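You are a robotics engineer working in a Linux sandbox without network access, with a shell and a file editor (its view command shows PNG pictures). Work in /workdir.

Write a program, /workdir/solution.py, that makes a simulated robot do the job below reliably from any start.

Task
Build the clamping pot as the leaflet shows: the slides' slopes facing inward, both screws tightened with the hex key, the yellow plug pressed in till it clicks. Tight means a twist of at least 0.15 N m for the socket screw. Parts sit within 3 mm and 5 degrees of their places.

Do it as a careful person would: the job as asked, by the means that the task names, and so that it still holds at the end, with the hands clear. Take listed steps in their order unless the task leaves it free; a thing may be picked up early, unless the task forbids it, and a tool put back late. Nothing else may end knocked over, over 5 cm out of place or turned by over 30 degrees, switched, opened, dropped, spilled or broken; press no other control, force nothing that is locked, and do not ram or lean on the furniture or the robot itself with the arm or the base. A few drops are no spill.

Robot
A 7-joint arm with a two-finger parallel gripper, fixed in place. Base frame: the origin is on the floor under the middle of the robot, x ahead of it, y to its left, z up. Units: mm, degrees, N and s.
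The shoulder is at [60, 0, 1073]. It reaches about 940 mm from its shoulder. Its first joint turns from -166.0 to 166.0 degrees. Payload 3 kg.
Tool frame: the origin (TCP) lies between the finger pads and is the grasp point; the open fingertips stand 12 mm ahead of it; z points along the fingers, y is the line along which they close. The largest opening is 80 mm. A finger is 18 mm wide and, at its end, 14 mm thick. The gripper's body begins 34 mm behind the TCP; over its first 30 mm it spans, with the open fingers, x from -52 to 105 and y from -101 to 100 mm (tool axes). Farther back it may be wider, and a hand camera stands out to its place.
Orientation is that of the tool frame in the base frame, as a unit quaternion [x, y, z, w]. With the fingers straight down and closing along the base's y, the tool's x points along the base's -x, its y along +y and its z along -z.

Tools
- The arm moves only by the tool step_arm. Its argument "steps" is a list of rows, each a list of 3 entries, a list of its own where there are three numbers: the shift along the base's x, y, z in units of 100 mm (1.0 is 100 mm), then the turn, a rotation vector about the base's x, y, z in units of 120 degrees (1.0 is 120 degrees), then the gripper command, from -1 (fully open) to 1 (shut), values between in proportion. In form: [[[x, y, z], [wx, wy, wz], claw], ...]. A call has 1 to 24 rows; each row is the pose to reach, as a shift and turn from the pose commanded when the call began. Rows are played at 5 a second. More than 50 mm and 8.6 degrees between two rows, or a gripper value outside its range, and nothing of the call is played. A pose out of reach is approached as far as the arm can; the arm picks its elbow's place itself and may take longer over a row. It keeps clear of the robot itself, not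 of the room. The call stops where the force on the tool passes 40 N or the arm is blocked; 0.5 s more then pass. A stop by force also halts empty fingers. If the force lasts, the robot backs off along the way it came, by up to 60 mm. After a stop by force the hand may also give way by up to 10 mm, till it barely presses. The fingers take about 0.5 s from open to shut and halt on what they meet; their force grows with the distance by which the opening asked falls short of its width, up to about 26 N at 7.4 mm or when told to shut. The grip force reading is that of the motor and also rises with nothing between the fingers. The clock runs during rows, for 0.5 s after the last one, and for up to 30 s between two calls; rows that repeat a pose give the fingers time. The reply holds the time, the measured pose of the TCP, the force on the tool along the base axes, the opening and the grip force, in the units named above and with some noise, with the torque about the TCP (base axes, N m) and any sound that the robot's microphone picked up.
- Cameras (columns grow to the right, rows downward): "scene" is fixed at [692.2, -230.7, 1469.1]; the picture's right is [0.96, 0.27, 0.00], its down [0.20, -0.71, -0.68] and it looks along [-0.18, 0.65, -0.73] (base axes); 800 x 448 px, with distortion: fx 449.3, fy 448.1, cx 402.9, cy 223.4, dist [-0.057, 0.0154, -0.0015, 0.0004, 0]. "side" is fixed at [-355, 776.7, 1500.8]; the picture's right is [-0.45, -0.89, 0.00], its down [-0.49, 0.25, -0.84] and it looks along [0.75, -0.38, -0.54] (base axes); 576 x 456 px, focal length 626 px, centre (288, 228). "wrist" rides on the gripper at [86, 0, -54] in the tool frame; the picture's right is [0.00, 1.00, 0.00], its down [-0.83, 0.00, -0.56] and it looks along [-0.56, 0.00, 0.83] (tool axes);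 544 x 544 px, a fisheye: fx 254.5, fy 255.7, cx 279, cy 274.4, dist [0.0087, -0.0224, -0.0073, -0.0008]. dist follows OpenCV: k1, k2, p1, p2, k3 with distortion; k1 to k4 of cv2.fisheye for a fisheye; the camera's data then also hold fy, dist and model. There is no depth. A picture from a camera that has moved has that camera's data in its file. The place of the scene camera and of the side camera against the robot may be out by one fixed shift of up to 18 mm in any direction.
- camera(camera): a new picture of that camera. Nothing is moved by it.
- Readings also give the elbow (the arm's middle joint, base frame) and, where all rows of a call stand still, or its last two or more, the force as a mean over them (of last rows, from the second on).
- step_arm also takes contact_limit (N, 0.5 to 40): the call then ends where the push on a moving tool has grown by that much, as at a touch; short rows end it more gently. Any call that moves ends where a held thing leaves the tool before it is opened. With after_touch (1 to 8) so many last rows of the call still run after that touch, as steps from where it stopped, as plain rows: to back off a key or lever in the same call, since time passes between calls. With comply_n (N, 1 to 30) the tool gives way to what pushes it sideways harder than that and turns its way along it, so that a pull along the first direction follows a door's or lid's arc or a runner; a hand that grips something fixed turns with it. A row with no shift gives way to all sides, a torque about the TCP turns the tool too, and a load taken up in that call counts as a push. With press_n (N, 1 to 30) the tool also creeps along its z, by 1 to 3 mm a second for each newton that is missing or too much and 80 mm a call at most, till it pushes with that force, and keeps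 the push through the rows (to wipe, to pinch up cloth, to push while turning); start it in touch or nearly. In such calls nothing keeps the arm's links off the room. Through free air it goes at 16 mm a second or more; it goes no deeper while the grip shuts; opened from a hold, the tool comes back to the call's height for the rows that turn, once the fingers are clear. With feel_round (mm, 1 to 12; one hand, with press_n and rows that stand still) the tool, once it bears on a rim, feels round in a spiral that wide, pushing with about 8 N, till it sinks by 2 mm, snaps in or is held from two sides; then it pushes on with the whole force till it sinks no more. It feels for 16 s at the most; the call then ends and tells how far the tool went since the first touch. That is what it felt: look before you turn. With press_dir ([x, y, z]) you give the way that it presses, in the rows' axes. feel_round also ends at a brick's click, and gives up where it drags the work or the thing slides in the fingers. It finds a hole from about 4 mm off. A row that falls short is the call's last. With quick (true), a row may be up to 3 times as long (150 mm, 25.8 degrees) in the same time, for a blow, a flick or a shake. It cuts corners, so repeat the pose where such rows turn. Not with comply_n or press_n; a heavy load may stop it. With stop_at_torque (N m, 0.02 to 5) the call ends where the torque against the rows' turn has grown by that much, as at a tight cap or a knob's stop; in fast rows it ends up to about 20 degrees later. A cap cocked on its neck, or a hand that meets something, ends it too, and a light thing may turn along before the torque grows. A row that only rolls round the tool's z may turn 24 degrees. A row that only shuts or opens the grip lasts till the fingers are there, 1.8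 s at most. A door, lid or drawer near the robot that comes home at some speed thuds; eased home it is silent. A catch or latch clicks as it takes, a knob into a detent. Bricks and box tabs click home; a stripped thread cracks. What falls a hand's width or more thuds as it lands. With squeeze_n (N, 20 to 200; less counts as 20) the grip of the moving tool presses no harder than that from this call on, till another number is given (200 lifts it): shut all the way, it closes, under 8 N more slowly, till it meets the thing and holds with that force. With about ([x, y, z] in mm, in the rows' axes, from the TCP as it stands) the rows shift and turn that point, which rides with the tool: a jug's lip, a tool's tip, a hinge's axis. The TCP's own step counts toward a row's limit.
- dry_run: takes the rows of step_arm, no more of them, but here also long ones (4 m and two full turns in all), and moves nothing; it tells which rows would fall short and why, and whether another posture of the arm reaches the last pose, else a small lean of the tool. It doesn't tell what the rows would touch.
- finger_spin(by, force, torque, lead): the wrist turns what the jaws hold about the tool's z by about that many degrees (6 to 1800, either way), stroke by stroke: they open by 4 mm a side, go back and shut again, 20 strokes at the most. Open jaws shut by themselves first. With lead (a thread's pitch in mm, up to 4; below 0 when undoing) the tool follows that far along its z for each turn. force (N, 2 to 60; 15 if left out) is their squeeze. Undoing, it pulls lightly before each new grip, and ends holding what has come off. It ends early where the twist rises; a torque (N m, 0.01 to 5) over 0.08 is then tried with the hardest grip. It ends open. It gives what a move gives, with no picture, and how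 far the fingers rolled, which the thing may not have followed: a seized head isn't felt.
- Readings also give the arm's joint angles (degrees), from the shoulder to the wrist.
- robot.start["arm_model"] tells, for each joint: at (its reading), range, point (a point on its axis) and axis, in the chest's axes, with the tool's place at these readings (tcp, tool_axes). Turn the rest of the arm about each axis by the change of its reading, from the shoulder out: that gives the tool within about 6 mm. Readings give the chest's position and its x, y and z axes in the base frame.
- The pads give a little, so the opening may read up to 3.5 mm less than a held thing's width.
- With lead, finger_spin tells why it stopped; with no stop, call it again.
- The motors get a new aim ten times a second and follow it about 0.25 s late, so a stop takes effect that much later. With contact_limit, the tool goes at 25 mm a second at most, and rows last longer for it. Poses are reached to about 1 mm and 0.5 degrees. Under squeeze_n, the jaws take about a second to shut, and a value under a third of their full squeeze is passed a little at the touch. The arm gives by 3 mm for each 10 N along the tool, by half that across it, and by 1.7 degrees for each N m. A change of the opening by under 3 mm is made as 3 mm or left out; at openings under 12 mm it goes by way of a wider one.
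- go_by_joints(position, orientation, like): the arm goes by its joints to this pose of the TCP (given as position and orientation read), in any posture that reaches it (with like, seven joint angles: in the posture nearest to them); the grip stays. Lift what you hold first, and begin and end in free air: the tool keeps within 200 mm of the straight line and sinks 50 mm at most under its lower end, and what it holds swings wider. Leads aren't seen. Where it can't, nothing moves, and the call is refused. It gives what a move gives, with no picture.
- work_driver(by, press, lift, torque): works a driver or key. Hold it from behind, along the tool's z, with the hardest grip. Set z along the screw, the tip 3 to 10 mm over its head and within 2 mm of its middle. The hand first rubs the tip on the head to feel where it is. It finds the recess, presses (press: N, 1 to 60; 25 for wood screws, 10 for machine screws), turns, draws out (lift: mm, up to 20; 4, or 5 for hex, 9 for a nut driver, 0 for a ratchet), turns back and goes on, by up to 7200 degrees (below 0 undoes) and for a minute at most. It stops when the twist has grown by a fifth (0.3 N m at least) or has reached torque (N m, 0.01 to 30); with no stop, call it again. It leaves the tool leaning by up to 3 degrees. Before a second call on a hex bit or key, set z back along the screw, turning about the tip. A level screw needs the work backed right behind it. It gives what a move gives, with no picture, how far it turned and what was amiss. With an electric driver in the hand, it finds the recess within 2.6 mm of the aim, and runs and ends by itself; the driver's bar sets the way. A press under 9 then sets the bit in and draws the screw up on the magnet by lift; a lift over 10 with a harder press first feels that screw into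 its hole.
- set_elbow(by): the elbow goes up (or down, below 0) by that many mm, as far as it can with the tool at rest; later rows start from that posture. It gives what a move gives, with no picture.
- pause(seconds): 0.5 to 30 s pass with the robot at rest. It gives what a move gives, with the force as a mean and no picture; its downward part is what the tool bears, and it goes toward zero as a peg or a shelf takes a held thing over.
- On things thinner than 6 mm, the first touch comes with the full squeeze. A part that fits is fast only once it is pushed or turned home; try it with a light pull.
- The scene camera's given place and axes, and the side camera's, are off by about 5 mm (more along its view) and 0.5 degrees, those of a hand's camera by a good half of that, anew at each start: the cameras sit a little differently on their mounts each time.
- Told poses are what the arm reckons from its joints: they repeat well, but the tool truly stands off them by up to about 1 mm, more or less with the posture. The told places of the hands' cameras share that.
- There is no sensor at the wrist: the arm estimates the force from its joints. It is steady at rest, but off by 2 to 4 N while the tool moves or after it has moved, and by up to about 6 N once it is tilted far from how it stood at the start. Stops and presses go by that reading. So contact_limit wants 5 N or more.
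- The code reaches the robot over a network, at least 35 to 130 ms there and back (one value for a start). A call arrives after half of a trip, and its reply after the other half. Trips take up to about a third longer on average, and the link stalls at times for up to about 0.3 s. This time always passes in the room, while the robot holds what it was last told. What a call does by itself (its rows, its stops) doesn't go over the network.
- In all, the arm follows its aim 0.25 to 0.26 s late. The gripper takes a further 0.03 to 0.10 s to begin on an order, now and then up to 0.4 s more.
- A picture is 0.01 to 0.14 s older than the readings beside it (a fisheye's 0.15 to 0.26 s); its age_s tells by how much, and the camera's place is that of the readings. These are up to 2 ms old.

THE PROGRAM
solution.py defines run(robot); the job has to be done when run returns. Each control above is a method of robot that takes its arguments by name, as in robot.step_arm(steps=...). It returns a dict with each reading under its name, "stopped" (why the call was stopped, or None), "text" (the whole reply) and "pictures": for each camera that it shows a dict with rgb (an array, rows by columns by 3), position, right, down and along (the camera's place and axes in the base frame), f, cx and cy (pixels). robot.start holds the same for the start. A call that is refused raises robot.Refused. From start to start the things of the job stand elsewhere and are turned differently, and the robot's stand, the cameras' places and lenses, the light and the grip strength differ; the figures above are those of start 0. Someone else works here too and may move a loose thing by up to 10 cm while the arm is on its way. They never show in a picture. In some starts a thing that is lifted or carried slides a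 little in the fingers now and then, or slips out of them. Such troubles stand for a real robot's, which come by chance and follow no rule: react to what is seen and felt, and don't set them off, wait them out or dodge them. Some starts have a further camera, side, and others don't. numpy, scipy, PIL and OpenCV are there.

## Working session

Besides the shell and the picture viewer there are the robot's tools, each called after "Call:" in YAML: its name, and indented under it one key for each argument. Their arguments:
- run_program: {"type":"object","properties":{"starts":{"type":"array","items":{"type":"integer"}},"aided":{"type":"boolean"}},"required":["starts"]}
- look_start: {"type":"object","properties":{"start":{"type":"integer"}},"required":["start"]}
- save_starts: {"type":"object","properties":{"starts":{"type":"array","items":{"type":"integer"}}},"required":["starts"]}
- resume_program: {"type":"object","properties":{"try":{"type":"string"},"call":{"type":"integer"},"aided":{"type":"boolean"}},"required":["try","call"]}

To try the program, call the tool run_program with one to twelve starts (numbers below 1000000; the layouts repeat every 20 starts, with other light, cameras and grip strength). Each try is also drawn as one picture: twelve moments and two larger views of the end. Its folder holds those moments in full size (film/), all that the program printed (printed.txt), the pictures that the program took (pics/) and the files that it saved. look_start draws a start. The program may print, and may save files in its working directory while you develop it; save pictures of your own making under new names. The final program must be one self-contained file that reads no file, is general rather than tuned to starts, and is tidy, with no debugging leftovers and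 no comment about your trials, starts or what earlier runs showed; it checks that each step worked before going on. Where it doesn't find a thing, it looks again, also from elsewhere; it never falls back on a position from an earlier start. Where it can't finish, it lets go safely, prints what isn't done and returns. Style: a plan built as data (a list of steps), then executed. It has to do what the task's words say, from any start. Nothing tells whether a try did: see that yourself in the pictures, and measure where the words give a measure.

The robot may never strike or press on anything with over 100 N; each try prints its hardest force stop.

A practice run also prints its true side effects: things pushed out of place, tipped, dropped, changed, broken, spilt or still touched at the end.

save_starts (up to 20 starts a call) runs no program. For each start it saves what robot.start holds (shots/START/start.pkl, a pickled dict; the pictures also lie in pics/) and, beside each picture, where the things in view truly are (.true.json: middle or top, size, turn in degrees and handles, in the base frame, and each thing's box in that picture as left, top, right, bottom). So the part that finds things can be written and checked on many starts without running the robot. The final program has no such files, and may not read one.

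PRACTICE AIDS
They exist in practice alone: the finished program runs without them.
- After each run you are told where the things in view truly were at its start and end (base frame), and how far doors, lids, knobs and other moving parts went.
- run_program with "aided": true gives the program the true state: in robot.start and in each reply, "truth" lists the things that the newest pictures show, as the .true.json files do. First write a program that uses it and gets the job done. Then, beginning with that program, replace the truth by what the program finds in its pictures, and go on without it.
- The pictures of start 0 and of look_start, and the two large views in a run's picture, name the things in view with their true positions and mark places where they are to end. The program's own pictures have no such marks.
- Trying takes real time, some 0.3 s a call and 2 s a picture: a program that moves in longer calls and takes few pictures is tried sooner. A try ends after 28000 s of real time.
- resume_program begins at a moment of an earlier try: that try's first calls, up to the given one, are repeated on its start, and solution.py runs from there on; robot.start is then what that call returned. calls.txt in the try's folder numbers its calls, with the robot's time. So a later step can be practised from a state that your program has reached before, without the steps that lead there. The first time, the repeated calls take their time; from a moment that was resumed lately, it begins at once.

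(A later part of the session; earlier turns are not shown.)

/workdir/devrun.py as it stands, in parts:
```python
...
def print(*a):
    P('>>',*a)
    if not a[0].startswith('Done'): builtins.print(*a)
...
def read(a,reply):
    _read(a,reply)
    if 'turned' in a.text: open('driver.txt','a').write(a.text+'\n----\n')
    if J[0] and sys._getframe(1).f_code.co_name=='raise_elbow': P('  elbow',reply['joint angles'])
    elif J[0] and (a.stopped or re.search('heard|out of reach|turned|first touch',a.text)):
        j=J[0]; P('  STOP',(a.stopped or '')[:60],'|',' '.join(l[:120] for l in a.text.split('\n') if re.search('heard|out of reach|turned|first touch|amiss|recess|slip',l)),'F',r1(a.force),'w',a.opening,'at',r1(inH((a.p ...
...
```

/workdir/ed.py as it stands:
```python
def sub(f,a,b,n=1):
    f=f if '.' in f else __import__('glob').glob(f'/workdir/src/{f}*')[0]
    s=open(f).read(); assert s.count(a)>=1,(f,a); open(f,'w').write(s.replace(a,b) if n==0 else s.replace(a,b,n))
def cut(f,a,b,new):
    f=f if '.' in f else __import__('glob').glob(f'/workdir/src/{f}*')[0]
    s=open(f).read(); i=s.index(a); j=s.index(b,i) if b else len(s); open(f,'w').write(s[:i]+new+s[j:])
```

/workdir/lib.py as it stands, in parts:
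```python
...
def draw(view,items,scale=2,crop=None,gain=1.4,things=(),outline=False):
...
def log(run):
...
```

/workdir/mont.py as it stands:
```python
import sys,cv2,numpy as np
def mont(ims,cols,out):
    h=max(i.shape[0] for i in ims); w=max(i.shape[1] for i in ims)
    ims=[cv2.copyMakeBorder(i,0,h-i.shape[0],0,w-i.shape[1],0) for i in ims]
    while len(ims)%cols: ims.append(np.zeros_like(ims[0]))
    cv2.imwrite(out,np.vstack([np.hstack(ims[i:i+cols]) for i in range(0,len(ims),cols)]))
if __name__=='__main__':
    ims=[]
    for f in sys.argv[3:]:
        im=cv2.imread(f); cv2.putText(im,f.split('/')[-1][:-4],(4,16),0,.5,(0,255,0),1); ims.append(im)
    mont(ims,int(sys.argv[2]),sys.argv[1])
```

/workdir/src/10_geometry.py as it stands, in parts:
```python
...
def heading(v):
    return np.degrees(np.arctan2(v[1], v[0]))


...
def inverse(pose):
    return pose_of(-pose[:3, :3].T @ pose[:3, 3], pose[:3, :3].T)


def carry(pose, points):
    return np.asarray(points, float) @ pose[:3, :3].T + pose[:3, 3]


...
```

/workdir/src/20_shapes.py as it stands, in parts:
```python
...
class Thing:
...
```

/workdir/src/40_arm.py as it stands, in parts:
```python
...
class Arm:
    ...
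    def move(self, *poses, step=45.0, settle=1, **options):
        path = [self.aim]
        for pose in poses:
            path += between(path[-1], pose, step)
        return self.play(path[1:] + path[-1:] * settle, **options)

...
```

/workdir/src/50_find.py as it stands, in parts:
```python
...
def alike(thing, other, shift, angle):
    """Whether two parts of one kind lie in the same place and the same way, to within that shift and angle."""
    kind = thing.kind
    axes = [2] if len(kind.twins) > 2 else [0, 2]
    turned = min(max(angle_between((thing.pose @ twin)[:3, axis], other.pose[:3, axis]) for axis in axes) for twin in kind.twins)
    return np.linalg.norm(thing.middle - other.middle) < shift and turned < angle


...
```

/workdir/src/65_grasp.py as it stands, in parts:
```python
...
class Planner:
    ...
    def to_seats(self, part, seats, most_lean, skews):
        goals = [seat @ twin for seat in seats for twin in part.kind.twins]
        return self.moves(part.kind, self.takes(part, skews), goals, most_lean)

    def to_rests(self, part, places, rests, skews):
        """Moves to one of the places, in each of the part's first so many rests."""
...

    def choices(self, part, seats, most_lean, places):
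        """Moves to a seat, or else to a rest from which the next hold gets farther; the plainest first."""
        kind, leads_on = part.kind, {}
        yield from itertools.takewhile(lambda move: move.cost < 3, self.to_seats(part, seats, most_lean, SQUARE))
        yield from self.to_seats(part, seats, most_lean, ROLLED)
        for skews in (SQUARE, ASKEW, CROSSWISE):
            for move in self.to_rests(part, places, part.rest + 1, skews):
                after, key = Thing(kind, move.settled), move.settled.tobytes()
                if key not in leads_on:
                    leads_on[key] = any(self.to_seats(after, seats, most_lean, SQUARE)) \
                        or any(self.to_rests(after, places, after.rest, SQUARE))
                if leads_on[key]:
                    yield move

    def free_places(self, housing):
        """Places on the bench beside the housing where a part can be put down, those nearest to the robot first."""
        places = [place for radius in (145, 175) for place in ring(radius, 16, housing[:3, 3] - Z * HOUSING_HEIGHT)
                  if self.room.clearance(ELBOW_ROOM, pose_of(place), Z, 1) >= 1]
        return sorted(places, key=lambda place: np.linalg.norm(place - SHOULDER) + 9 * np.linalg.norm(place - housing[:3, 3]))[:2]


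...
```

```bash
cd /workdir && python - <<'E'
exec(open('/workdir/ed.py').read())
cut('65',"    def choices(self","    def free_places",'''    def choices(self, part, seats, most_lean, places):
        """Moves to a seat, or else to a rest from which further holds get there; the plainest first."""
        def leads_on(move):
            after, key = Thing(part.kind, move.settled), move.settled.tobytes()
            if key not in known:
                known[key] = any(self.to_seats(after, seats, most_lean, SQUARE)) \\
                    or any(map(leads_on, self.to_rests(after, places, after.rest, SQUARE)))
            return known[key]

        known = {}
        yield from itertools.takewhile(lambda move: move.cost < 3, self.to_seats(part, seats, most_lean, SQUARE))
        yield from self.to_seats(part, seats, most_lean, ROLLED)
        for skews in (SQUARE, ASKEW, CROSSWISE):
            moves = self.to_rests(part, places, part.rest + 1, skews)
            yield from filter(leads_on, (move for move in moves if not alike(Thing(part.kind, move.settled), part, 15, 25)))
        yield from self.to_rests(part, places, part.rest, ASKEW)

''')
E
grep -n -B7 -A3 "passed its limit" runs/021_start7[0-4]/dev.txt | cut -d/ -f2- | sed 's/dev.txt//;s/021_start//' | cut -c1-210
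```

```text
70/-1-[37 c19 #9]   elbow [35.8, 28.2, 21.9, 107.7, -14.2, 46.8, -170.8]
70/:2:[55 c32 #15]   STOP stopped in row 7: the force on the tool passed its limit at  |  F [0.2, -7.1, -1.8] w 80.0 at [210.4, -169.2, 58.6]
70/:3:[55 c32 #15] >> Mishap: stopped in row 7: the force on the tool passed its limit at 49 N (the readings are from after the stop); the commanded pose is now the measured one.
70/-4-[56 c33 #15] >> Done: free the hand.
70/-5-[138 c75 #36] confirm spring [416.8, 488.8, 759.6] 0 0.63 [0.4, 0.5, 0.1] lean 90 [-1.2, -0.2, 0.3]
70/-6-[138 c75 #36] survey 6 cov0:75 key0:60 plu0:87 bus0:48 sli0:75 sli0:68 sli0:66 sli1:60 scr0:62 scr0:55 pin0:74 pin0:53 spr0:63 spr0:62 spr0:57 spr0:53
--
71/-302-[2359 c1085 #294]   STOP stopped in row 3: the force on the tool changed by as much a |  F [-1.2, 2.8, 1.5] w 17.7 at [250.5, -66.8, -20.5]
71/-303-[2359 c1085 #294] let go at [250.5, -66.8, -20.5] F [-1.2, 2.8, 1.5] w 17.7
71/-304-[2362 c1087 #294] put back
71/-305-[2362 c1087 #294] >> Done: put the key back.
71/-306-[2372 c1094 #297] confirm plug [516.5, 168.7, 764.6] 0 0.89 [0.1, -0.1, 0.0] lean 1 [0.5, 1.4, 1.4]
71/-307-[2372 c1095 #297] move 20/-8 -> 20/0 w 38 51.8 cost 6.7  ways 1
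71/-308-[2387 c1099 #298]    take plug 0.87 [0.2, -0.4, 0.1] [0.0, -0.0, -0.0] False
71/:309:[2402 c1103 #298]   STOP stopped in row 2: the force on the tool passed its limit at  |  F [-1.5, 0.0, -0.9] w 3.2 at [251.7, -131.8, 6.9]
71/-310-[2406 c1105 #298] >> Mishap: the fingers did not close on the plug.
71/-311-[2407 c1106 #298] >> Done: free the hand.
71/-312-[2419 c1113 #301] confirm plug [516.5, 168.6, 764.6] 0 0.90 [1.0, 4.0, 0.2] lean 2 [0.5, 1.4, 1.2]
--
72/-185-[1602 c609 #178] >> Done: tighten both screws with the hex key.
72/-186-[1605 c611 #179]   key swing 6.0
72/-187-[1610 c613 #179]   STOP stopped in row 14: the force on the tool changed by as much  |  F [-0.2, -0.9, 0.3] w 17.5 at [261.1, -88.2, 4.6]
72/-188-[1615 c614 #179]   STOP stopped in row 4: it sank and bears again, or is held from t | the tool went since the first touch: [1.8, 2.9, -24.1] F [1.3, -1.0, 0.8] w 17.5 at [260.0, -82.8, -19.6]
72/-189-[1615 c614 #179] let go at [260.0, -82.8, -19.6] F [1.3, -1.0, 0.8] w 17.5
72/-190-[1618 c616 #179] put back
72/-191-[1618 c616 #179] >> Done: put the key back.
72/:192:[1621 c618 #179]   STOP stopped in row 8: the force on the tool passed its limit at  |  F [1.2, -0.5, -0.7] w 79.9 at [233.8, -147.2, 96.4]
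72/:193:[1621 c618 #179] >> Mishap: stopped in row 8: the force on the tool passed its limit at 43 N (the readings are from after the stop); the commanded pose is now the measured one.
72/-194-[1622 c619 #179] >> Done: free the hand.
72/-195-[1659 c637 #187]   STOP  | heard: thud F [1.7, -0.7, 0.2] w 79.9 at [89.8, -96.5, 51.5]
72/-196-[1700 c663 #200]    examine: other pose 0.58>0.47 [0.8, 0.4, -0.1] lean 91
--
73/-1-[116 c55 #27] confirm key [531.2, 227.8, 836.3] 0 0.15 [-4.4, 2.7, 0.1] lean 1 None
73/-2-[127 c61 #30]    examine: other pose 0.83>0.45 [0.0, -0.0, -8.6] lean 1
73/-3-[127 c61 #30] confirm plug [492.0, 193.6, 773.1] 0 0.83 [-19.3, -31.6, -8.6] lean 1 [0.4, -0.0, 1.6]
73/-4-[137 c67 #33] confirm bush [490.1, 320.7, 778.5] 0 0.32 [-4.7, 49.4, 0.8] lean 0 [-0.5, -1.0, -0.3]
73/-5-[149 c72 #35] confirm screw [636.5, 268.9, 743.6] 0 0.54 [0.1, 0.4, 0.1] lean 82 [-0.6, -0.4, 1.2]
73/:6:[153 c73 #35]   STOP stopped in row 8: the force on the tool passed its limit at  |  F [1.8, -6.7, -4.2] w 76.2 at [21.5, 266.3, 56.1]
73/:7:[153 c73 #35] >> Mishap: stopped in row 8: the force on the tool passed its limit at 51 N (the readings are from after the stop); the commanded pose is now the measured one.
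73/-8-[154 c74 #35] >> Done: free the hand.
73/-9-[244 c117 #56] confirm bush [481.2, 373.9, 778.7] 0 0.41 [-0.2, -0.1, 0.4] lean 1 [-0.0, -0.8, -0.1]
73/-10-[244 c117 #56] survey 6 cov0:59 key0:56 plu0:74 sli0:75 sli2:69 sli0:66 sli0:66 spr0:79 spr0:73 spr0:73 spr0:63 scr0:73 scr2:55 pin0:61 pin0:52 bus0:41
--
74/-141-[1050 c540 #179]    see_pot 0.95 [-0.1, -0.5, -0.0, 0.0, -0.0, -0.0]
74/-142-[1054 c542 #179]   STOP stopped in row 12: the force on the tool changed by as much  |  F [-0.2, -0.1, -2.0] w 51.9 at [-0.1, -0.5, 6.4]
74/-143-[1060 c543 #179]   STOP stopped in row 4: it sank and bears again, or is held from t | the tool went since the first touch: [-1.1, -1.1, 0.0] F [0.1, 0.7, -2.0] w 51.9 at [-0.9, -0.0, 6.3]
74/-144-[1060 c543 #179] >> Mishap: the cover did not go in.
74/-145-[1072 c547 #179]   STOP stopped in row 21: the force on the tool changed by as much  |  F [-0.7, 0.0, -3.1] w 51.9 at [-140.5, -227.8, -14.3]
74/-146-[1089 c548 #179]   STOP  | the tool went since the first touch: [-1.3, 5.1, -3.0] F [-4.2, -1.6, 8.1] w 52.1 at [-135.3, -225.4, -17.2]
74/-147-[1089 c548 #179] let go at [-135.3, -225.4, -17.2] F [-4.2, -1.6, 8.1] w 52.1
74/:148:[1090 c549 #179]   STOP stopped in row 1: the force on the tool passed its limit at  |  F [-1.2, -0.6, 1.1] w 59.2 at [-136.7, -225.4, 10.4]
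74/-149-[1092 c550 #179] put back
74/-150-[1092 c550 #179] >> Done: free the hand.
74/-151-[1102 c557 #182] confirm cover [737.9, 142.2, 782.9] 0 0.75 [0.1, -0.2, -2.8] lean 0 [-0.0, 0.0, -0.2]
```

```bash
cd /workdir && f(){ cut -c1-$3 runs/021_start$1/dev.txt | sed -n "$2p" | sed 's/stopped in row/row/; s/the force on the tool changed by as much/touch/'; }; f 72 '158,184' 230; echo; f 74 '128,215' 230
```

```text
[1073 c566 #170]   key swing -0.6
[1073 c566 #170]    see_pot 0.88 [0.1, -0.6, 0.5, -0.0, -0.0, -0.1]
[1140 c568 #170]   STOP the bit has found no recess | turned: 0.0 stopped: the bit has found no recess F [1.4, -0.1, -2.2] w 17.5 at [35.3, -29.2, 33.1]
[1143 c571 #171]   key swing -0.6
[1143 c571 #171]    see_pot 0.88 [-0.0, -0.7, 0.4, -0.0, -0.0, -0.1]
[1210 c573 #171]   STOP the bit has found no recess | turned: 0.0 stopped: the bit has found no recess F [2.3, 0.7, 1.6] w 17.5 at [31.8, -36.2, 32.1]
[1214 c576 #172]   key swing -0.4
[1214 c576 #172]    see_pot 0.89 [-0.7, -0.8, -0.1, -0.0, 0.0, -0.0]
[1276 c578 #172]   STOP  | turned: 826.0 F [0.5, 0.9, -2.0] w 17.5 at [33.3, -33.6, 30.6]
[1281 c581 #173]   key swing -0.4
[1281 c581 #173]    see_pot 0.88 [-0.2, -0.6, 0.5, -0.0, -0.0, -0.0]
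[1344 c583 #173]   STOP  | turned: 776.0 F [1.4, -0.3, -2.0] w 17.5 at [33.5, -33.0, 27.2]
[1349 c586 #174]   key swing -0.2
[1349 c586 #174]    see_pot 0.89 [-0.0, -0.8, 0.1, -0.0, -0.0, -0.0]
[1364 c588 #174]   STOP the twist has grown | turned: 20.0 F [1.3, 0.5, -0.1] w 17.5 at [33.1, -31.9, 21.2]
[1368 c591 #175]   key swing -0.0
[1368 c591 #175]    see_pot 0.89 [-0.2, -0.4, 0.4, -0.0, -0.0, -0.1]
[1435 c593 #175]   STOP  | turned: 352.0 F [1.1, 0.8, -2.2] w 17.5 at [-32.5, 31.2, 35.2]
[1440 c596 #176]   key swing -0.0
[1440 c596 #176]    see_pot 0.87 [0.1, -0.6, 0.6, -0.0, -0.0, -0.1]
[1505 c598 #176]   STOP  | turned: 141.0 F [2.6, 0.3, -2.1] w 17.5 at [-32.0, 31.4, 31.1]
[1511 c601 #177]   key swing 0.2
[1511 c601 #177]    see_pot 0.88 [-0.0, -0.3, 0.5, -0.0, -0.0, -0.1]
[1542 c603 #177]   STOP the bit has found no recess | turned: 141.0 stopped: the bit has found no recess F [2.0, 2.2, -2.3] w 17.5 at [-32.1, 32.0, 29.9]
[1547 c606 #178]   key swing 0.2
[1547 c606 #178]    see_pot 0.87 [0.4, -0.8, 0.5, -0.0, -0.0, 0.1]
[1600 c608 #178]   STOP the twist has grown | turned: 462.0 F [1.1, -1.0, -0.5] w 17.5 at [-31.4, 32.6, 21.2]

[985 c516 #174]   STOP row 13: touch  |  F [0.2, 0.3, -2.9] w 51.9 at [0.1, -0.6, 7.1]
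[991 c517 #174]   STOP row 4: it sank and bears again, or is held from t | the tool went since the first touch: [-1.2, -1.0, -0.2] F [-0.1, 3.3, -2.6] w 51.9 at [-0.9, -0.2, 7.1]
[991 c517 #174] >> Mishap: the cover did not go in.
[1002 c521 #174]   STOP row 21: touch  |  F [-2.9, 0.1, -0.9] w 51.9 at [-145.2, -232.4, -13.3]
[1019 c522 #174]   STOP  | the tool went since the first touch: [-2.2, 4.9, -2.0] F [-2.2, -2.6, 4.6] w 51.9 at [-141.2, -228.7, -15.4]
[1019 c522 #174] let go at [-141.2, -228.7, -15.4] F [-2.2, -2.6, 4.6] w 51.9
[1022 c524 #174] put back
[1022 c524 #174] >> Done: free the hand.
[1032 c531 #177] confirm cover [739.0, 135.4, 784.7] 0 0.75 [-0.2, 0.2, -4.6] lean 0 [0.2, -0.7, -0.1]
[1032 c532 #177] move -0/0 -> 0/-0 w 54 66.0 cost 0.6  ways 1
[1038 c535 #178]    take cover 0.74 [0.2, -0.1, -0.1] [0.0, -0.0, -0.0] False
[1046 c538 #178] took w 52.1 51.9 [0.7, 0.0, -0.2]
[1050 c540 #178]   held cover true-believed(tool) [-0.6, -0.4, 6.1] tilt 1 0 w 51.9
[1050 c540 #179]    see_pot 0.95 [-0.1, -0.5, -0.0, 0.0, -0.0, -0.0]
[1054 c542 #179]   STOP row 12: touch  |  F [-0.2, -0.1, -2.0] w 51.9 at [-0.1, -0.5, 6.4]
[1060 c543 #179]   STOP row 4: it sank and bears again, or is held from t | the tool went since the first touch: [-1.1, -1.1, 0.0] F [0.1, 0.7, -2.0] w 51.9 at [-0.9, -0.0, 6.3]
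[1060 c543 #179] >> Mishap: the cover did not go in.
[1072 c547 #179]   STOP row 21: touch  |  F [-0.7, 0.0, -3.1] w 51.9 at [-140.5, -227.8, -14.3]
[1089 c548 #179]   STOP  | the tool went since the first touch: [-1.3, 5.1, -3.0] F [-4.2, -1.6, 8.1] w 52.1 at [-135.3, -225.4, -17.2]
[1089 c548 #179] let go at [-135.3, -225.4, -17.2] F [-4.2, -1.6, 8.1] w 52.1
[1090 c549 #179]   STOP row 1: the force on the tool passed its limit at  |  F [-1.2, -0.6, 1.1] w 59.2 at [-136.7, -225.4, 10.4]
[1092 c550 #179] put back
[1092 c550 #179] >> Done: free the hand.
[1102 c557 #182] confirm cover [737.9, 142.2, 782.9] 0 0.75 [0.1, -0.2, -2.8] lean 0 [-0.0, 0.0, -0.2]
[1102 c558 #182] move -0/0 -> 0/-0 w 54 66.0 cost 0.6  ways 1
[1108 c561 #183]    take cover 0.72 [0.1, 0.1, 0.0] [-0.0, 0.0, 0.0] False
[1116 c564 #183] took w 52.1 52.1 [0.2, 0.0, -0.0]
[1120 c566 #183]   held cover true-believed(tool) [-0.6, -0.1, -0.4] tilt 0 0 w 52.1
[1120 c566 #184]    see_pot 0.89 [-0.1, -0.5, -0.1, 0.0, -0.0, -0.0]
[1125 c568 #184] let go at [-0.6, -0.6, 0.6] F [0.7, 1.4, -2.0] w 52.1
[1138 c577 #187]    fit_part cover 0.74 [-0.3, -0.2, 0.5] [-0.0, -0.0, 0.0] ('true', [0.1, -1.1, 0.2], 0)
[1138 c577 #187] >> Done: put the cover on the pins.
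[1149 c583 #190] confirm screw [616.3, 55.5, 762.4] 2 0.71 [0.1, 0.2, 0.4] lean 1 [-0.4, -0.7, 0.3]
[1149 c584 #190] move -0/-0 -> 0/-0 w 13 25.0 cost 0.4  ways 1
[1159 c587 #191]    take screw 0.71 [-0.2, -0.0, 0.0] [0.0, 0.0, 0.0] False
[1167 c590 #191] took w 12.1 12.1 [-0.0, 0.0, 0.3]
[1171 c592 #191]   held screw true-believed(tool) [0.9, -0.2, 0.1] tilt 1 0 w 12.1
[1171 c592 #192]    see_pot 0.83 [0.3, -0.6, 0.4, 0.1, -0.0, 0.3]
[1175 c594 #192] let go at [31.8, -33.2, 3.1] F [-1.5, -0.2, 1.5] w 12.1
[1188 c603 #195]    fit_part screw 0.69 [-0.2, -0.7, 0.7] [-2.0, 1.0, -1.0] ('true', [-0.2, -0.3, 0.4], 0)
[1202 c609 #198] confirm screw [647.3, 31.0, 762.6] 2 0.70 [0.1, 0.0, 0.2] lean 0 [-0.4, -0.1, 0.3]
[1202 c610 #198] move -20/-0 -> -20/-0 w 13 25.0 cost 1.3  ways 1
[1213 c614 #199]    take screw 0.71 [-0.2, 0.0, 0.1] [-0.0, -0.0, -0.0] False
[1222 c617 #199] took w 11.9 11.9 [0.3, 0.0, 0.0]
[1225 c619 #199]   held screw true-believed(tool) [0.1, -0.4, -0.3] tilt 1 0 w 11.9
[1225 c619 #200]    see_pot 0.76 [0.5, -0.2, 0.4, 0.0, 0.0, -0.0]
[1230 c621 #200] let go at [-32.1, 31.6, 2.8] F [-1.1, -0.1, 0.1] w 11.9
[1242 c630 #203]    fit_part screw 0.53 [-0.1, -0.5, 0.6] [-2.0, 0.0, 1.0] ('true', [-0.4, -0.1, 0.4], 0)
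[1242 c630 #203] >> Done: put the screws into their holes.
[1252 c636 #206] confirm key [700.8, -3.3, 836.9] 0 0.77 [-0.0, 1.0, -0.4] lean 2 None
[1252 c637 #206] move 0/0 -> 0/0 w 18.5 40 cost 0.0  ways 1
[1261 c641 #207]    take key 0.77 [0.3, 0.1, 0.0] [0.0, -0.0, -0.0] False
[1272 c645 #207] took w 17.6 17.6 [0.3, 0.0, 0.0]
[1276 c647 #208]   key swing -2.0
[1276 c647 #208] >> Mishap: the key has swung in the fingers.
[1282 c650 #209]   key swing -2.0
[1286 c652 #209]   STOP row 14: touch  |  F [0.0, 0.1, 1.1] w 17.6 at [-284.2, -242.4, 2.6]
[1293 c653 #209]   STOP row 4: it sank and bears again, or is held from t | the tool went since the first touch: [1.4, 2.5, -42.0] F [0.3, -0.1, 1.9] w 17.6 at [-281.2, -241.8, -39.2]
[1293 c653 #209] let go at [-281.2, -241.8, -39.2] F [0.3, -0.1, 1.9] w 17.6
[1295 c655 #209] put back
[1295 c655 #209] >> Done: free the hand.
[1309 c663 #212] confirm key [702.5, 0.1, 836.4] 0 0.77 [-0.1, -1.3, -0.1] lean 1 None
[1309 c664 #212] move 0/0 -> 0/0 w 18.5 40 cost 0.0  ways 1
[1318 c668 #213]    take key 0.79 [0.7, 0.3, 0.0] [0.0, -0.0, -0.0] False
[1329 c672 #213] took w 17.6 17.6 [-0.6, 0.0, -0.4]
[1334 c674 #214]   key swing -0.8
[1334 c674 #214]    see_pot 0.87 [0.6, -1.1, 0.5, 0.0, -0.0, 0.1]
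[1399 c676 #214]   STOP the bit has found no recess | turned: 0.0 stopped: the bit has found no recess F [-0.1, 0.4, 0.5] w 17.6 at [27.7, -33.8, 31.4]
[1407 c680 #215]   key swing -0.8
[1407 c680 #215]    see_pot 0.88 [0.2, -0.8, 0.5, 0.0, -0.0, 0.0]
[1462 c682 #215]   STOP  | turned: 612.0 F [-0.5, 0.1, 0.6] w 17.6 at [30.6, -32.8, 29.5]
[1468 c685 #216]   key swing -0.6
[1468 c685 #216]    see_pot 0.86 [0.4, -0.6, 0.5, 0.0, -0.0, 0.1]
[1536 c687 #216]   STOP  | turned: 61.0 F [-1.4, 1.0, 0.0] w 17.6 at [30.9, -33.1, 29.5]
[1543 c690 #217]   key swing -0.4
[1543 c690 #217]    see_pot 0.87 [0.3, -0.7, 0.6, 0.0, -0.0, 0.2]
[1596 c692 #217]   STOP  | turned: 564.0 F [-0.5, -0.1, 0.9] w 17.6 at [30.9, -33.7, 26.7]
[1602 c695 #218]   key swing -0.0
[1602 c695 #218]    see_pot 0.87 [0.6, -0.7, 0.4, 0.0, -0.0, 0.1]
[1638 c697 #218]   STOP the twist has grown | turned: 62.0 F [-0.2, -0.8, 1.5] w 17.6 at [33.5, -32.7, 20.0]
[1643 c700 #219]   key swing -0.2
[1643 c700 #219]    see_pot 0.87 [0.4, -0.8, 0.4, 0.0, -0.0, 0.0]
[1702 c702 #219]   STOP  | turned: 524.0 F [-0.1, 0.1, -0.8] w 17.6 at [-33.5, 31.5, 31.0]
[1707 c705 #220]   key swing -0.0
[1707 c705 #220]    see_pot 0.86 [0.2, -0.9, 0.6, 0.0, -0.0, 0.1]
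[1763 c707 #220]   STOP  | turned: 571.0 F [0.2, 0.8, -1.5] w 17.6 at [-33.6, 31.2, 28.8]
[1769 c710 #221]   key swing -0.0
[1769 c710 #221]    see_pot 0.87 [0.5, -1.0, 0.6, 0.0, 0.0, 0.2]
```

```bash
cd /workdir && f(){ cut -c1-$3 runs/021_start$1/dev.txt | sed -n "$2p" | sed 's/stopped in row/row/; s/the force on the tool changed by as much/touch/'; }; f 74 '120,127' 200; f 74 '216,260' 200; grep -h "key swing" runs/021_start*/dev.txt | awk '{printf "%s ", $NF}'; echo; grep -h -A3 "tighten both" runs/021_start*/dev.txt | cut -c1-250 | grep -v Done:| sed 's/stopped in row/row/; s/the force on the tool changed by as much/touch/'
```

```text
[951 c499 #169]    fit_part pin 0.81 [0.1, 0.2, 0.2] [1.0, -0.0, 1.0] ('true', [-0.4, -0.3, -0.6], 0)
[951 c499 #169] >> Done: put the pins into the green holes.
[961 c505 #172] confirm cover [740.8, 130.0, 780.1] 0 0.76 [0.1, 0.1, 0.0] lean 0 [0.0, -0.1, -0.1]
[961 c506 #172] move -0/-0 -> 0/0 w 54 66.0 cost 0.6  ways 1
[969 c509 #173]    take cover 0.78 [0.5, -0.0, -0.2] [-0.0, -0.0, 0.0] False
[976 c512 #173] took w 52.1 52.1 [-0.1, 0.0, -0.2]
[981 c514 #173]   held cover true-believed(tool) [0.3, -0.2, 6.5] tilt 0 0 w 51.9
[981 c514 #174]    see_pot 0.95 [0.4, -0.4, 0.0, -0.0, -0.0, -0.0]
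[1840 c712 #221]   STOP  | turned: 81.0 F [-1.1, -0.8, 0.6] w 17.6 at [-34.1, 32.0, 27.3]
[1846 c715 #222]   key swing 0.2
[1846 c715 #222]    see_pot 0.87 [0.5, -0.9, 0.3, 0.0, -0.0, 0.1]
[1896 c717 #222]   STOP the twist has grown | turned: 370.0 F [-0.9, 0.1, 0.7] w 17.6 at [-31.2, 32.9, 19.9]
[1898 c718 #222] >> Done: tighten both screws with the hex key.
[1902 c720 #223]   key swing 6.0
[1907 c722 #223]   STOP row 14: touch  |  F [-0.1, 0.7, 1.2] w 17.6 at [-282.1, -242.9, 2.3]
[1912 c723 #223]   STOP row 4: it sank and bears again, or is held from t | the tool went since the first touch: [2.0, 3.6, -24.2] F [-1.4, -0.1, 0.9] w 17.6 at [-276.2, -241.7, -21.8]
[1912 c723 #223] let go at [-276.2, -241.7, -21.8] F [-1.4, -0.1, 0.9] w 17.6
[1914 c724 #223]   STOP  | heard: thud F [-1.6, -0.5, 0.3] w 24.6 at [-278.5, -243.5, 74.6]
[1915 c725 #223]   STOP  | heard: thud F [-1.8, 0.6, 0.4] w 24.6 at [-278.5, -243.4, 119.9]
[1915 c725 #223] put back
[1915 c725 #223] >> Done: put the key back.
[1934 c735 #227] confirm plug [668.6, -43.0, 766.0] 0 0.87 [-0.0, 0.5, -0.4] lean 0 [0.5, -0.5, 0.4]
[1934 c736 #227] move -20/-0 -> -20/-0 w 38 50.0 cost 2.3  ways 1
[1940 c739 #228]    take plug 0.85 [0.0, 0.0, -0.0] [-0.0, -0.0, -0.0] False
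[1948 c742 #228] took w 36.3 36.3 [0.5, 0.0, -0.3]
[1952 c744 #228]   held plug true-believed(tool) [-0.4, -0.1, 0.1] tilt 0 0 w 36.3
[1952 c744 #229]    see_pot 0.72 [0.3, -0.7, 0.5, 0.1, -0.0, -0.1]
[1956 c746 #229] let go at [-0.3, -0.6, 27.5] F [-0.6, 0.4, 0.8] w 36.3
[1970 c755 #232]    fit_part plug 0.81 [-0.4, -0.7, -1.2] [0.0, 0.0, 2.0] ('true', [-0.3, -0.2, -0.4], 0)
[1970 c755 #232] >> Done: put the plug into the cover.
[1978 c758 #232]   STOP  | heard: snap F [-1.9, 0.6, 1.6] w 15.6 at [-0.4, 0.5, 56.9]
[1982 c760 #232] >> Done: press the plug in till it clicks.
[1984 c761 #232] END cpu 128 wall 2519
-0.4 -0.2 -0.2 -0.2 -0.4 -0.4 -0.2 -0.2 -0.2 0.2 0.4 0.8 1.4 1.8 2.4 5.8 -2.6 -2.2 -1.0 -0.6 -0.8 -1.0 -0.6 -0.8 -0.8 -0.6 -0.2 5.6 -0.4 -0.4 -0.4 -0.4 -0.2 -0.0 6.6 -0.6 -0.6 -0.4 -0.4 -0.2 -0.0 -0.0 0.2 0.2 6.0 -0.4 -0.8 -0.8 -0.8 -0.8 -0.6 -0.4 -0.4 -0.2 -2.0 -2.0 -0.8 -0.8 -0.6 -0.4 -0.0 -0.2 -0.0 -0.0 0.2 6.0 -0.8 -0.0 -0.0 0.2 0.4 0.4 0.8 1.4 6.4 
[1438 c566 #174]   key swing -0.2
[1448 c569 #174] let go at [-276.3, 55.9, -38.8] F [0.5, -0.1, -1.6] w 17.6
[1450 c571 #174] put back
--
[1658 c771 #203] >> Stopped: it did not work after many tries. Not done: put the slides into the channels, slopes inward; put the springs behind the slides; put the pins into the green holes; put the cover on the pins; put the screws into their holes
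[1662 c773 #203] END cpu 297 wall 1692
--
[1529 c603 #172]   key swing -0.8
[1538 c606 #172] let go at [-182.4, -188.1, -37.6] F [0.0, -0.6, 0.5] w 17.8
[1541 c608 #172] put back
--
[1325 c532 #164]   key swing 5.6
[1329 c534 #164]   STOP row 13: touch  |  F [-0.2, -0.5, 0.9] w 17.8 at [255.9, -19.7, 1.5]
[1336 c535 #164]   STOP row 4: it sank and bears again, or is held from t | the tool went since the first touch: [2.9, 2.2, -24.1] F [-0.7, 0.3, 2.2] w 17.8 at [254.3, -13.3, -22.7]
--
[1936 c985 #371] >> Stopped: a part is missing or out of reach. Not done: find the parts; put the screws into their holes; tighten both screws with the hex key; put the plug into the cover; press the plug in till it clicks.
[1938 c987 #371] END cpu 327 wall 2140
--
[2351 c1082 #294]   key swing 6.6
[2359 c1085 #294]   STOP row 3: touch a |  F [-1.2, 2.8, 1.5] w 17.7 at [250.5, -66.8, -20.5]
[2359 c1085 #294] let go at [250.5, -66.8, -20.5] F [-1.2, 2.8, 1.5] w 17.7
--
[1605 c611 #179]   key swing 6.0
[1610 c613 #179]   STOP row 14: touch  |  F [-0.2, -0.9, 0.3] w 17.5 at [261.1, -88.2, 4.6]
[1615 c614 #179]   STOP row 4: it sank and bears again, or is held from t | the tool went since the first touch: [1.8, 2.9, -24.1] F [1.3, -1.0, 0.8] w 17.5 at [260.0, -82.8, -19.6]
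--
[1516 c605 #187]   key swing -0.2
[1521 c607 #187]   STOP row 14: touch  |  F [-3.3, 2.7, -0.5] w 17.6 at [38.2, 217.5, 3.7]
[1525 c608 #187]   STOP row 4: it sank and bears again, or is held from t | the tool went since the first touch: [-1.0, 0.7, -40.6] F [-0.4, 1.8, -1.3] w 17.6 at [38.6, 217.0, -37.5]
--
[1902 c720 #223]   key swing 6.0
[1907 c722 #223]   STOP row 14: touch  |  F [-0.1, 0.7, 1.2] w 17.6 at [-282.1, -242.9, 2.3]
[1912 c723 #223]   STOP row 4: it sank and bears again, or is held from t | the tool went since the first touch: [2.0, 3.6, -24.2] F [-1.4, -0.1, 0.9] w 17.6 at [-276.2, -241.7, -21.8]
--
[1663 c655 #210]   key swing 6.4
[1668 c657 #210]   STOP row 14: touch  |  F [-1.4, 3.1, 1.7] w 17.8 at [267.1, -9.4, 2.0]
[1680 c658 #210]   STOP row 4: it sank and bears again, or is held from t | the tool went since the first touch: [-1.7, -2.0, -42.3] F [-1.9, 1.4, 2.4] w 17.8 at [267.3, -11.7, -40.5]
```

```bash
cd /workdir && cat > /tmp/t3.py <<'E'
exec(open('/workdir/lib.py').read())
for s,i in ((70,14),(73,14),(73,27),(73,34),(73,60)):
    V=log(f'021_start{s}'); e=V.raw[i]
    print(s,i,e['tag'],[(n,carry(p,KINDS[n].middle).round().tolist(),round(heading(p[:,0])),round(sc,2)) for n,p,sc in e['loose'] if n in TALL_PARTS],{k:(p[:2,3].round().tolist(),round(heading(p[:,0]))) for k,p in e['fixtures'].items() if k in('tray','mat')})
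for s in range(66,76):
    V=log(f'021_start{s}')
    es=[e for e in V.raw if e['tag'].startswith('take/take_key')]
    for e in es[:1]:
        k=[p for n,p,sc in e['loose'] if n=='key'][0]; T=inverse(e['fixtures']['tray'])
        print(s,'tip',carry(T@k,0*Z),'mouth',carry(T@k,42*Z),'grip',carry(T@k,97*Z),round(heading((T@k)[:,0])))
V=log('021_start74'); ims=[cv2.resize(draw(V[i],[],scale=2,crop=(carry(V[i].tool,97*Z),80)),(320,320)) for i in (207,208,221,222)]
cv2.imwrite('/tmp/a.png',np.hstack(ims))
E
python /tmp/t3.py
```

```text
70 14 look_from/look_at/scan/survey/run/run [('cover', [752.0, 325.0, 780.0], 147, np.float64(0.7)), ('bush', [666.0, 274.0, 779.0], -34, np.float64(0.6))] {'tray': ([715.0, 268.0], -33), 'mat': ([454.0, 558.0], -45)}
73 14 look_from/look_at/scan/survey/run/run [('cover', [585.0, 352.0, 779.0], 135, np.float64(0.68)), ('plug', [493.0, 189.0, 765.0], -47, np.float64(0.8)), ('bush', [489.0, 320.0, 778.0], -51, np.float64(0.45))] {'mat': ([270.0, 602.0], 136), 'tray': ([537.0, 304.0], -45)}
73 27 look_from/look_at/look_closely/confirm/take_stock/survey [('cover', [585.0, 352.0, 779.0], -45, np.float64(0.64))] {'mat': ([270.0, 602.0], 136), 'tray': ([537.0, 304.0], -45)}
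73 34 look_from/look_at/look_closely/confirm/take_stock/survey [('cover', [585.0, 352.0, 779.0], -45, np.float64(0.64)), ('plug', [473.0, 162.0, 764.0], 0, np.float64(0.83)), ('bush', [485.0, 370.0, 779.0], -42, np.float64(0.32))] {'mat': ([270.0, 602.0], 136), 'tray': ([537.0, 304.0], -45)}
73 60 bring/fit_part/<lambda>/run/run/<module> [('cover', [567.0, 413.0, 780.0], -44, np.float64(0.59)), ('key', [526.0, 278.0, 836.0], -46, np.float64(0.56)), ('plug', [488.0, 240.0, 765.0], -42, np.float64(0.74))] {'mat': ([270.0, 602.0], 136), 'tray': ([530.0, 355.0], -44)}
66 tip [ 50.9  -58.5  -17.68] mouth [ 50.37 -58.31  24.32] grip [ 49.69 -58.06  79.31] 89
68 tip [ 50.   -58.68 -17.83] mouth [ 49.91 -58.31  24.17] grip [ 49.8  -57.82  79.17] 89
69 tip [ 50.4  -58.05 -18.03] mouth [ 50.07 -58.24  23.97] grip [ 49.64 -58.49  78.97] 90
71 tip [ 51.29 -57.49 -18.19] mouth [ 50.65 -57.81  23.8 ] grip [ 49.82 -58.22  78.79] 90
72 tip [ 50.9  -58.12 -17.78] mouth [ 50.38 -58.06  24.22] grip [ 49.7  -57.99  79.22] 90
73 tip [ 51.54 -56.87 -18.46] mouth [ 50.92 -56.94  23.53] grip [ 50.12 -57.04  78.53] 177
74 tip [ 50.69 -57.62 -18.47] mouth [ 50.28 -58.76  23.52] grip [ 49.76 -60.25  78.49] 141
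75 tip [ 50.31 -59.64 -17.64] mouth [ 50.15 -59.21  24.35] grip [ 49.93 -58.66  79.35] 90
```

View /tmp/a.png

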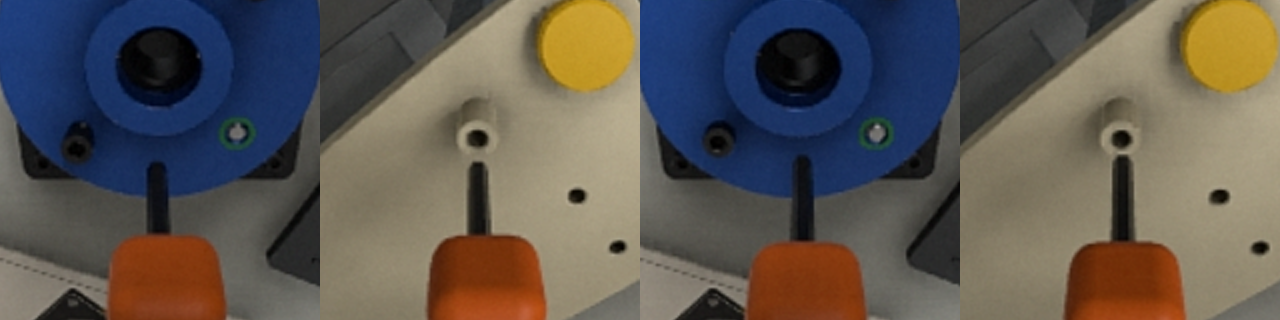

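```bash
cd /workdir && cat > /tmp/t3.py <<'E'
exec(open('/workdir/lib.py').read())
for s in range(66,76):
    V=log(f'021_start{s}'); last={}; out=[]
    i0=next(i for i,e in enumerate(V.raw) if e['loose']); out.append(f"first {i0} {[n+'%.0f'%(sc*100) for n,p,sc in V.raw[i0]['loose']]}")
    for i,e in enumerate(V.raw[:130]):
        for x in e['truth']:
            if x['name'] in('pot cover','chip plug','pot housing') :
                c=np.array(x['centre'])
                if x['name'] in last and np.linalg.norm(c-last[x['name']][1])>2.5: out.append(f"{x['name'][-5:]} #{last[x['name']][0]}-{i} {(c-last[x['name']][1]).tolist()} {e['tag'][:28]}")
                last[x['name']]=(i,c)
    print(s,' | '.join(out))
E
python /tmp/t3.py; for s in 66 74 75; do grep -B3 -A2 "could be taken" runs/021_start$s/dev.txt | cut -c1-200; done
```

```text
66 first 11 ['cover76', 'key57', 'plug66', 'bush57']
67 first 10 ['cover78', 'key73', 'plug65', 'bush52']
68 first 10 ['cover60', 'key82', 'plug86', 'bush52'] | cover #122-123 [-184.0, 102.0, 54.0] bring/fit_part/<lambda>/run/ | cover #123-124 [0.0, 0.0, -34.0] look_from/look_at/look_close
69 first 10 ['cover79', 'key76', 'plug86', 'bush60']
70 first 9 ['cover70', 'bush60'] | cover #13-14 [-36.0, -36.0, 0.0] look_from/look_at/scan/surve |  plug #13-14 [-74.0, -18.0, 0.0] look_from/look_at/scan/surve | cover #14-15 [-11.0, 25.0, 0.0] look_from/look_at/scan/surve |  plug #14-15 [-32.0, 39.0, 0.0] look_from/look_at/scan/surve
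71 first 10 ['cover68', 'key78', 'plug87', 'bush53']
72 first 10 ['cover76', 'key70', 'bush61']
73 first 13 ['cover68', 'plug80', 'bush45'] | cover #18-19 [-5.0, -5.0, 0.0] look_from/look_at/scan/surve |  plug #18-19 [-9.0, -2.0, 0.0] look_from/look_at/scan/surve | cover #19-20 [-12.0, -6.0, 0.0] look_from/look_at/scan/surve |  plug #19-20 [-26.0, 3.0, 0.0] look_from/look_at/scan/surve | cover #20-21 [-11.0, -1.0, 0.0] look_from/look_at/scan/surve |  plug #20-21 [-27.0, 11.0, 0.0] look_from/look_at/scan/surve | cover #22-23 [-1.0, -9.0, 0.0] look_from/look_at/scan/surve |  plug #22-23 [11.0, -19.0, 0.0] look_from/look_at/scan/surve | cover #23-24 [11.0, -9.0, 0.0] look_from/look_at/look_close |  plug #23-24 [30.0, -21.0, 0.0] look_from/look_at/look_close | cover #29-30 [9.0, 80.0, 0.0] look_from/look_at/look_close |  plug #29-30 [12.0, 79.0, 0.0] look_from/look_at/look_close | cover #34-35 [-10.0, 11.0, 0.0] look_from/look_at/scan/surve |  plug #34-35 [4.0, -1.0, 0.0] look_from/look_at/scan/surve
74 first 14 ['cover81', 'bush57'] | cover #16-17 [-19.0, -75.0, 0.0] look_from/look_at/scan/surve |  plug #16-17 [-32.0, -70.0, 0.0] look_from/look_at/scan/surve | cover #17-18 [5.0, -3.0, 0.0] look_from/look_at/scan/surve |  plug #17-18 [20.0, -10.0, 0.0] look_from/look_at/scan/surve
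75 first 10 ['cover74', 'key78', 'bush59']
[235 c119 #43] let go at [0.4, -26.0, 1.4] F [0.0, 0.1, 1.5] w 14.9
[250 c128 #46]    fit_part slide 0.71 [0.2, -0.1, 0.0] [-1.0, 0.0, -1.0] ('true', [-0.0, 0.3, 0.4], 0)
[258 c134 #49] confirm slide [372.8, 567.8, 760.2] 0 0.00 [-0.6, -0.5, -0.0] lean 0 [59.8, 29.7, -0.2]
[258 c134 #49] >> Mishap: no slide could be taken.
[262 c135 #49] >> Done: free the hand.
[327 c172 #67] survey 6 cov0:74 key0:52 plu0:91 sli0:71 sli0:64 spr0:70 spr0:69 spr0:68 spr0:65 scr2:70 scr0:50 pin0:59 pin0:57
[212 c101 #49] confirm pin [588.7, 20.2, 761.1] 0 0.69 [0.1, 0.5, 0.3] lean 0 [0.3, 0.4, -0.4]
[212 c101 #49] survey 6 plu0:50 sli3:86 sli0:74 sli3:73 sli0:68 spr0:77 spr0:75 spr0:73 spr0:71 cov0:77 key0:74 scr2:76 scr2:46 pin0:69 pin0:50
[212 c101 #49] >> Done: find the parts.
[212 c101 #49] >> Mishap: no bush could be taken.
[214 c102 #49] >> Done: free the hand.
[304 c154 #74] survey 6 cov0:79 key0:71 plu0:88 bus0:53 sli3:80 sli0:71 sli3:68 sli0:67 spr0:79 spr0:77 spr0:73 spr0:65 scr2:83 scr2:76 pin0:69 pin0:61
[780 c420 #141]   STOP stopped in row 4: it sank and bears again, or is held from t | the tool went since the first touch: [-0.4, -1.0, -0.1] F [-1.4, 3.6, -1.6] w 7.4 at [-32.2, -33.2, 18.9]
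[780 c420 #141] let go at [-32.2, -33.2, 18.9] F [-1.4, 3.6, -1.6] w 7.4
[796 c430 #144]    fit_part pin 0.72 [0.3, -0.1, 0.5] [-1.0, -0.0, -0.0] ('true', [-1.0, 0.2, -0.3], 0)
[796 c430 #144] >> Mishap: no pin could be taken.
[798 c431 #144] >> Done: free the hand.
[860 c466 #161] survey 6 cov0:74 key0:72 plu0:88 scr2:79 scr0:69 pin0:70
```

```bash
cd /workdir && for s in 66 68 69 71 72 73 75; do sed -n '/put the key back/,$p' runs/021_start$s/dev.txt | grep -E "move|took|Mishap|STOP|confirm plug|fit_part|held" | sed 's/stopped in row/row/; s/the force on the tool changed by as much/touch/' | cut -c1-150; echo; done; cat > /tmp/t3.py <<'E'
exec(open('/workdir/lib.py').read())
for s in range(66,76):
    V=log(f'021_start{s}'); e=next(e for e in V.raw if e['tag'].startswith('take/')); T=inverse(e['fixtures']['tray'])
    out=[]
    for x in sum((q['truth'] for q in V.raw[V.raw.index(e)-3:V.raw.index(e)+1]),[]):
        p=carry(T,x['centre']).round(1).tolist()
        if x['name'][-3:] in('lug','pin','rew') and abs(p[0])<80 and abs(p[1])<140 and (x['name'][-3:],p) not in out: out.append((x['name'][-3:],p))
    print(s,out)
E
python /tmp/t3.py 2>&1 | tail -12
```

```text
[1467 c577 #176] confirm plug [599.7, 83.8, 765.8] 0 0.86 [-0.1, -0.1, -0.1] lean 1 [0.4, -0.8, 0.3]
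[1467 c578 #176] move 41/-0 -> 40/0 w 38 50.0 cost 5.5  ways 1
[1502 c587 #177] took w 36.4 36.4 [0.2, 0.0, 0.2]
[1510 c590 #177]   held plug true-believed(tool) [0.2, -0.0, -0.9] tilt 0 1 w 36.4
[1528 c601 #181]    fit_part plug 0.78 [-0.6, -0.2, -1.7] [0.0, 1.0, -1.0] ('true', [-0.9, 0.8, -0.6], 0)
[1539 c605 #181]   STOP  | heard: snap F [-7.0, -6.2, 23.0] w 15.8 at [-0.2, 0.6, 55.6]

[1556 c614 #174] confirm plug [635.2, 259.8, 765.5] 0 0.84 [0.3, 0.2, -0.3] lean 1 [-0.5, -0.0, 0.7]
[1556 c615 #174] move 29/-7 -> 30/0 w 38 51.8 cost 6.2  ways 1
[1584 c623 #175] took w 36.5 36.5 [-0.3, 0.0, 0.3]
[1589 c625 #175]   held plug true-believed(tool) [-0.1, 0.5, -2.1] tilt 6 0 w 36.5
[1607 c636 #179]    fit_part plug 0.72 [0.4, -0.6, -1.2] [1.0, 0.0, -1.0] ('true', [-0.1, 0.1, -0.2], 0)
[1615 c639 #179]   STOP  | heard: snap F [-1.9, 0.2, 1.9] w 15.7 at [0.2, -0.8, 57.1]

[1351 c545 #167] confirm plug [529.0, 154.2, 765.6] 0 0.71 [0.1, 0.5, -0.4] lean 1 [-0.1, -0.7, 0.8]
[1351 c546 #167] move 20/8 -> 20/-0 w 38 51.8 cost 10.3  ways 1
[1383 c555 #168] >> Mishap: the fingers did not close on the plug.
[1396 c563 #171] confirm plug [529.1, 154.7, 765.2] 0 0.86 [2.3, 0.4, -0.1] lean 1 [-0.4, -0.0, 0.9]
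[1396 c564 #171] move 41/7 -> 40/0 w 38 45.8 cost 16.5  ways 1
[1430 c573 #172] took w 36.5 36.5 [-0.6, 0.0, -0.6]
[1439 c576 #172]   held plug true-believed(tool) [1.9, -0.8, -1.4] tilt 5 0 w 36.5
[1457 c587 #176]    fit_part plug 0.80 [0.1, 0.3, -1.4] [-1.0, -0.0, -1.0] ('true', [0.0, 0.5, -0.3], 0)
[1465 c590 #176]   STOP  | heard: snap F [-1.0, -0.3, 3.2] w 16.5 at [-0.7, 0.2, 57.1]

[2372 c1094 #297] confirm plug [516.5, 168.7, 764.6] 0 0.89 [0.1, -0.1, 0.0] lean 1 [0.5, 1.4, 1.4]
[2372 c1095 #297] move 20/-8 -> 20/0 w 38 51.8 cost 6.7  ways 1
[2402 c1103 #298]   STOP row 2: the force on the tool passed its limit at  |  F [-1.5, 0.0, -0.9] w 3.2 at [251.7, -131.8, 6.9]
[2406 c1105 #298] >> Mishap: the fingers did not close on the plug.
[2419 c1113 #301] confirm plug [516.5, 168.6, 764.6] 0 0.90 [1.0, 4.0, 0.2] lean 2 [0.5, 1.4, 1.2]
[2419 c1116 #301] move 52/0 -> 43/10 w 38 50.0 cost 9.2 stage ways 1
[2452 c1124 #302] took w 36.1 36.1 [-0.1, 0.0, -0.1]
[2471 c1136 #305] confirm plug [349.7, 311.6, 747.8] 0 0.84 [-1.0, 0.9, -0.3] lean 1 [0.3, 0.5, 1.5]
[2471 c1137 #305] move -0/-0 -> 0/0 w 38 50.0 cost 0.5  ways 1
[2483 c1143 #306] took w 36.6 36.6 [0.3, 0.0, -0.1]
[2486 c1145 #306]   held plug true-believed(tool) [-1.0, 0.1, -2.4] tilt 1 0 w 36.6
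[2502 c1156 #310]    fit_part plug 0.72 [-0.0, 0.3, -1.3] [0.0, -2.0, -0.0] ('true', [-0.8, 0.4, 0.9], 0)
[2510 c1159 #310]   STOP row 7: touch a | heard: snap F [-0.9, 0.6, -0.1] w 16.1 at [-0.1, 0.4, 57.6]

[1621 c618 #179]   STOP row 8: the force on the tool passed its limit at  |  F [1.2, -0.5, -0.7] w 79.9 at [233.8, -147.2, 96.4]
[1621 c618 #179] >> Mishap: row 8: the force on the tool passed its limit at 43 N (the readings are from after the stop); the commanded pose is now th
[1659 c637 #187]   STOP  | heard: thud F [1.7, -0.7, 0.2] w 79.9 at [89.8, -96.5, 51.5]
[1711 c669 #203] confirm plug [634.6, 118.6, 765.9] 0 0.89 [-0.0, 0.1, -0.7] lean 0 [0.4, -0.7, 0.8]
[1711 c670 #203] move 0/0 -> -0/0 w 38 50.0 cost 0.6  ways 1
[1727 c676 #204] took w 36.6 36.6 [0.4, 0.0, 0.7]
[1730 c678 #204]   held plug true-believed(tool) [0.0, 0.1, -1.2] tilt 0 0 w 36.6
[1747 c689 #208]    fit_part plug 0.77 [0.6, 0.0, -1.2] [-2.0, 0.0, -3.0] ('true', [0.6, 0.3, -0.2], 0)
[1758 c693 #208]   STOP  | heard: snap F [-6.8, -6.9, 23.2] w 16.2 at [-0.7, 0.6, 55.8]

[1540 c619 #191] confirm plug [488.3, 239.8, 765.3] 0 0.95 [0.3, -0.4, -0.3] lean 0 [0.4, 0.6, 1.0]
[1540 c620 #191] move -10/0 -> -10/0 w 38 50.0 cost 1.4  ways 1
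[1553 c626 #192] took w 36.5 36.5 [0.2, 0.0, -0.2]
[1556 c628 #192]   held plug true-believed(tool) [-0.2, 0.4, -1.1] tilt 0 0 w 36.5
[1573 c639 #196]    fit_part plug 0.79 [-0.6, -0.6, -1.7] [0.0, 0.0, -4.0] ('true', [0.2, -0.9, 0.0], 0)
[1584 c643 #196]   STOP  | heard: snap F [-5.9, -7.8, 25.8] w 15.5 at [0.6, 0.7, 56.2]

[1692 c665 #212] confirm plug [563.9, 259.6, 765.7] 0 0.90 [0.1, 0.4, 0.1] lean 0 [0.0, -0.0, 0.2]
[1692 c666 #212] move 30/0 -> 30/0 w 38 50.0 cost 4.0  ways 1
[1716 c674 #213] took w 36.6 36.6 [-0.1, 0.0, -0.5]
[1723 c677 #213]   held plug true-believed(tool) [0.4, 0.3, -1.0] tilt 0 0 w 36.6
[1741 c688 #217]    fit_part plug 0.83 [0.7, -0.1, -1.7] [-1.0, -1.0, 1.0] ('true', [-0.1, -0.6, -0.0], 0)
[1752 c692 #217]   STOP  | heard: snap F [-6.5, -6.9, 24.0] w 16.5 at [-0.1, -0.1, 55.7]

Traceback (most recent call last):
  File "/tmp/t3.py", line 5, in <module>
    for x in sum((q['truth'] for q in V.raw[V.raw.index(e)-3:V.raw.index(e)+1]),[]):
                                            ~~~~~~~~~~~^^^
ValueError: The truth value of an array with more than one element is ambiguous. Use a.any() or a.all()
```

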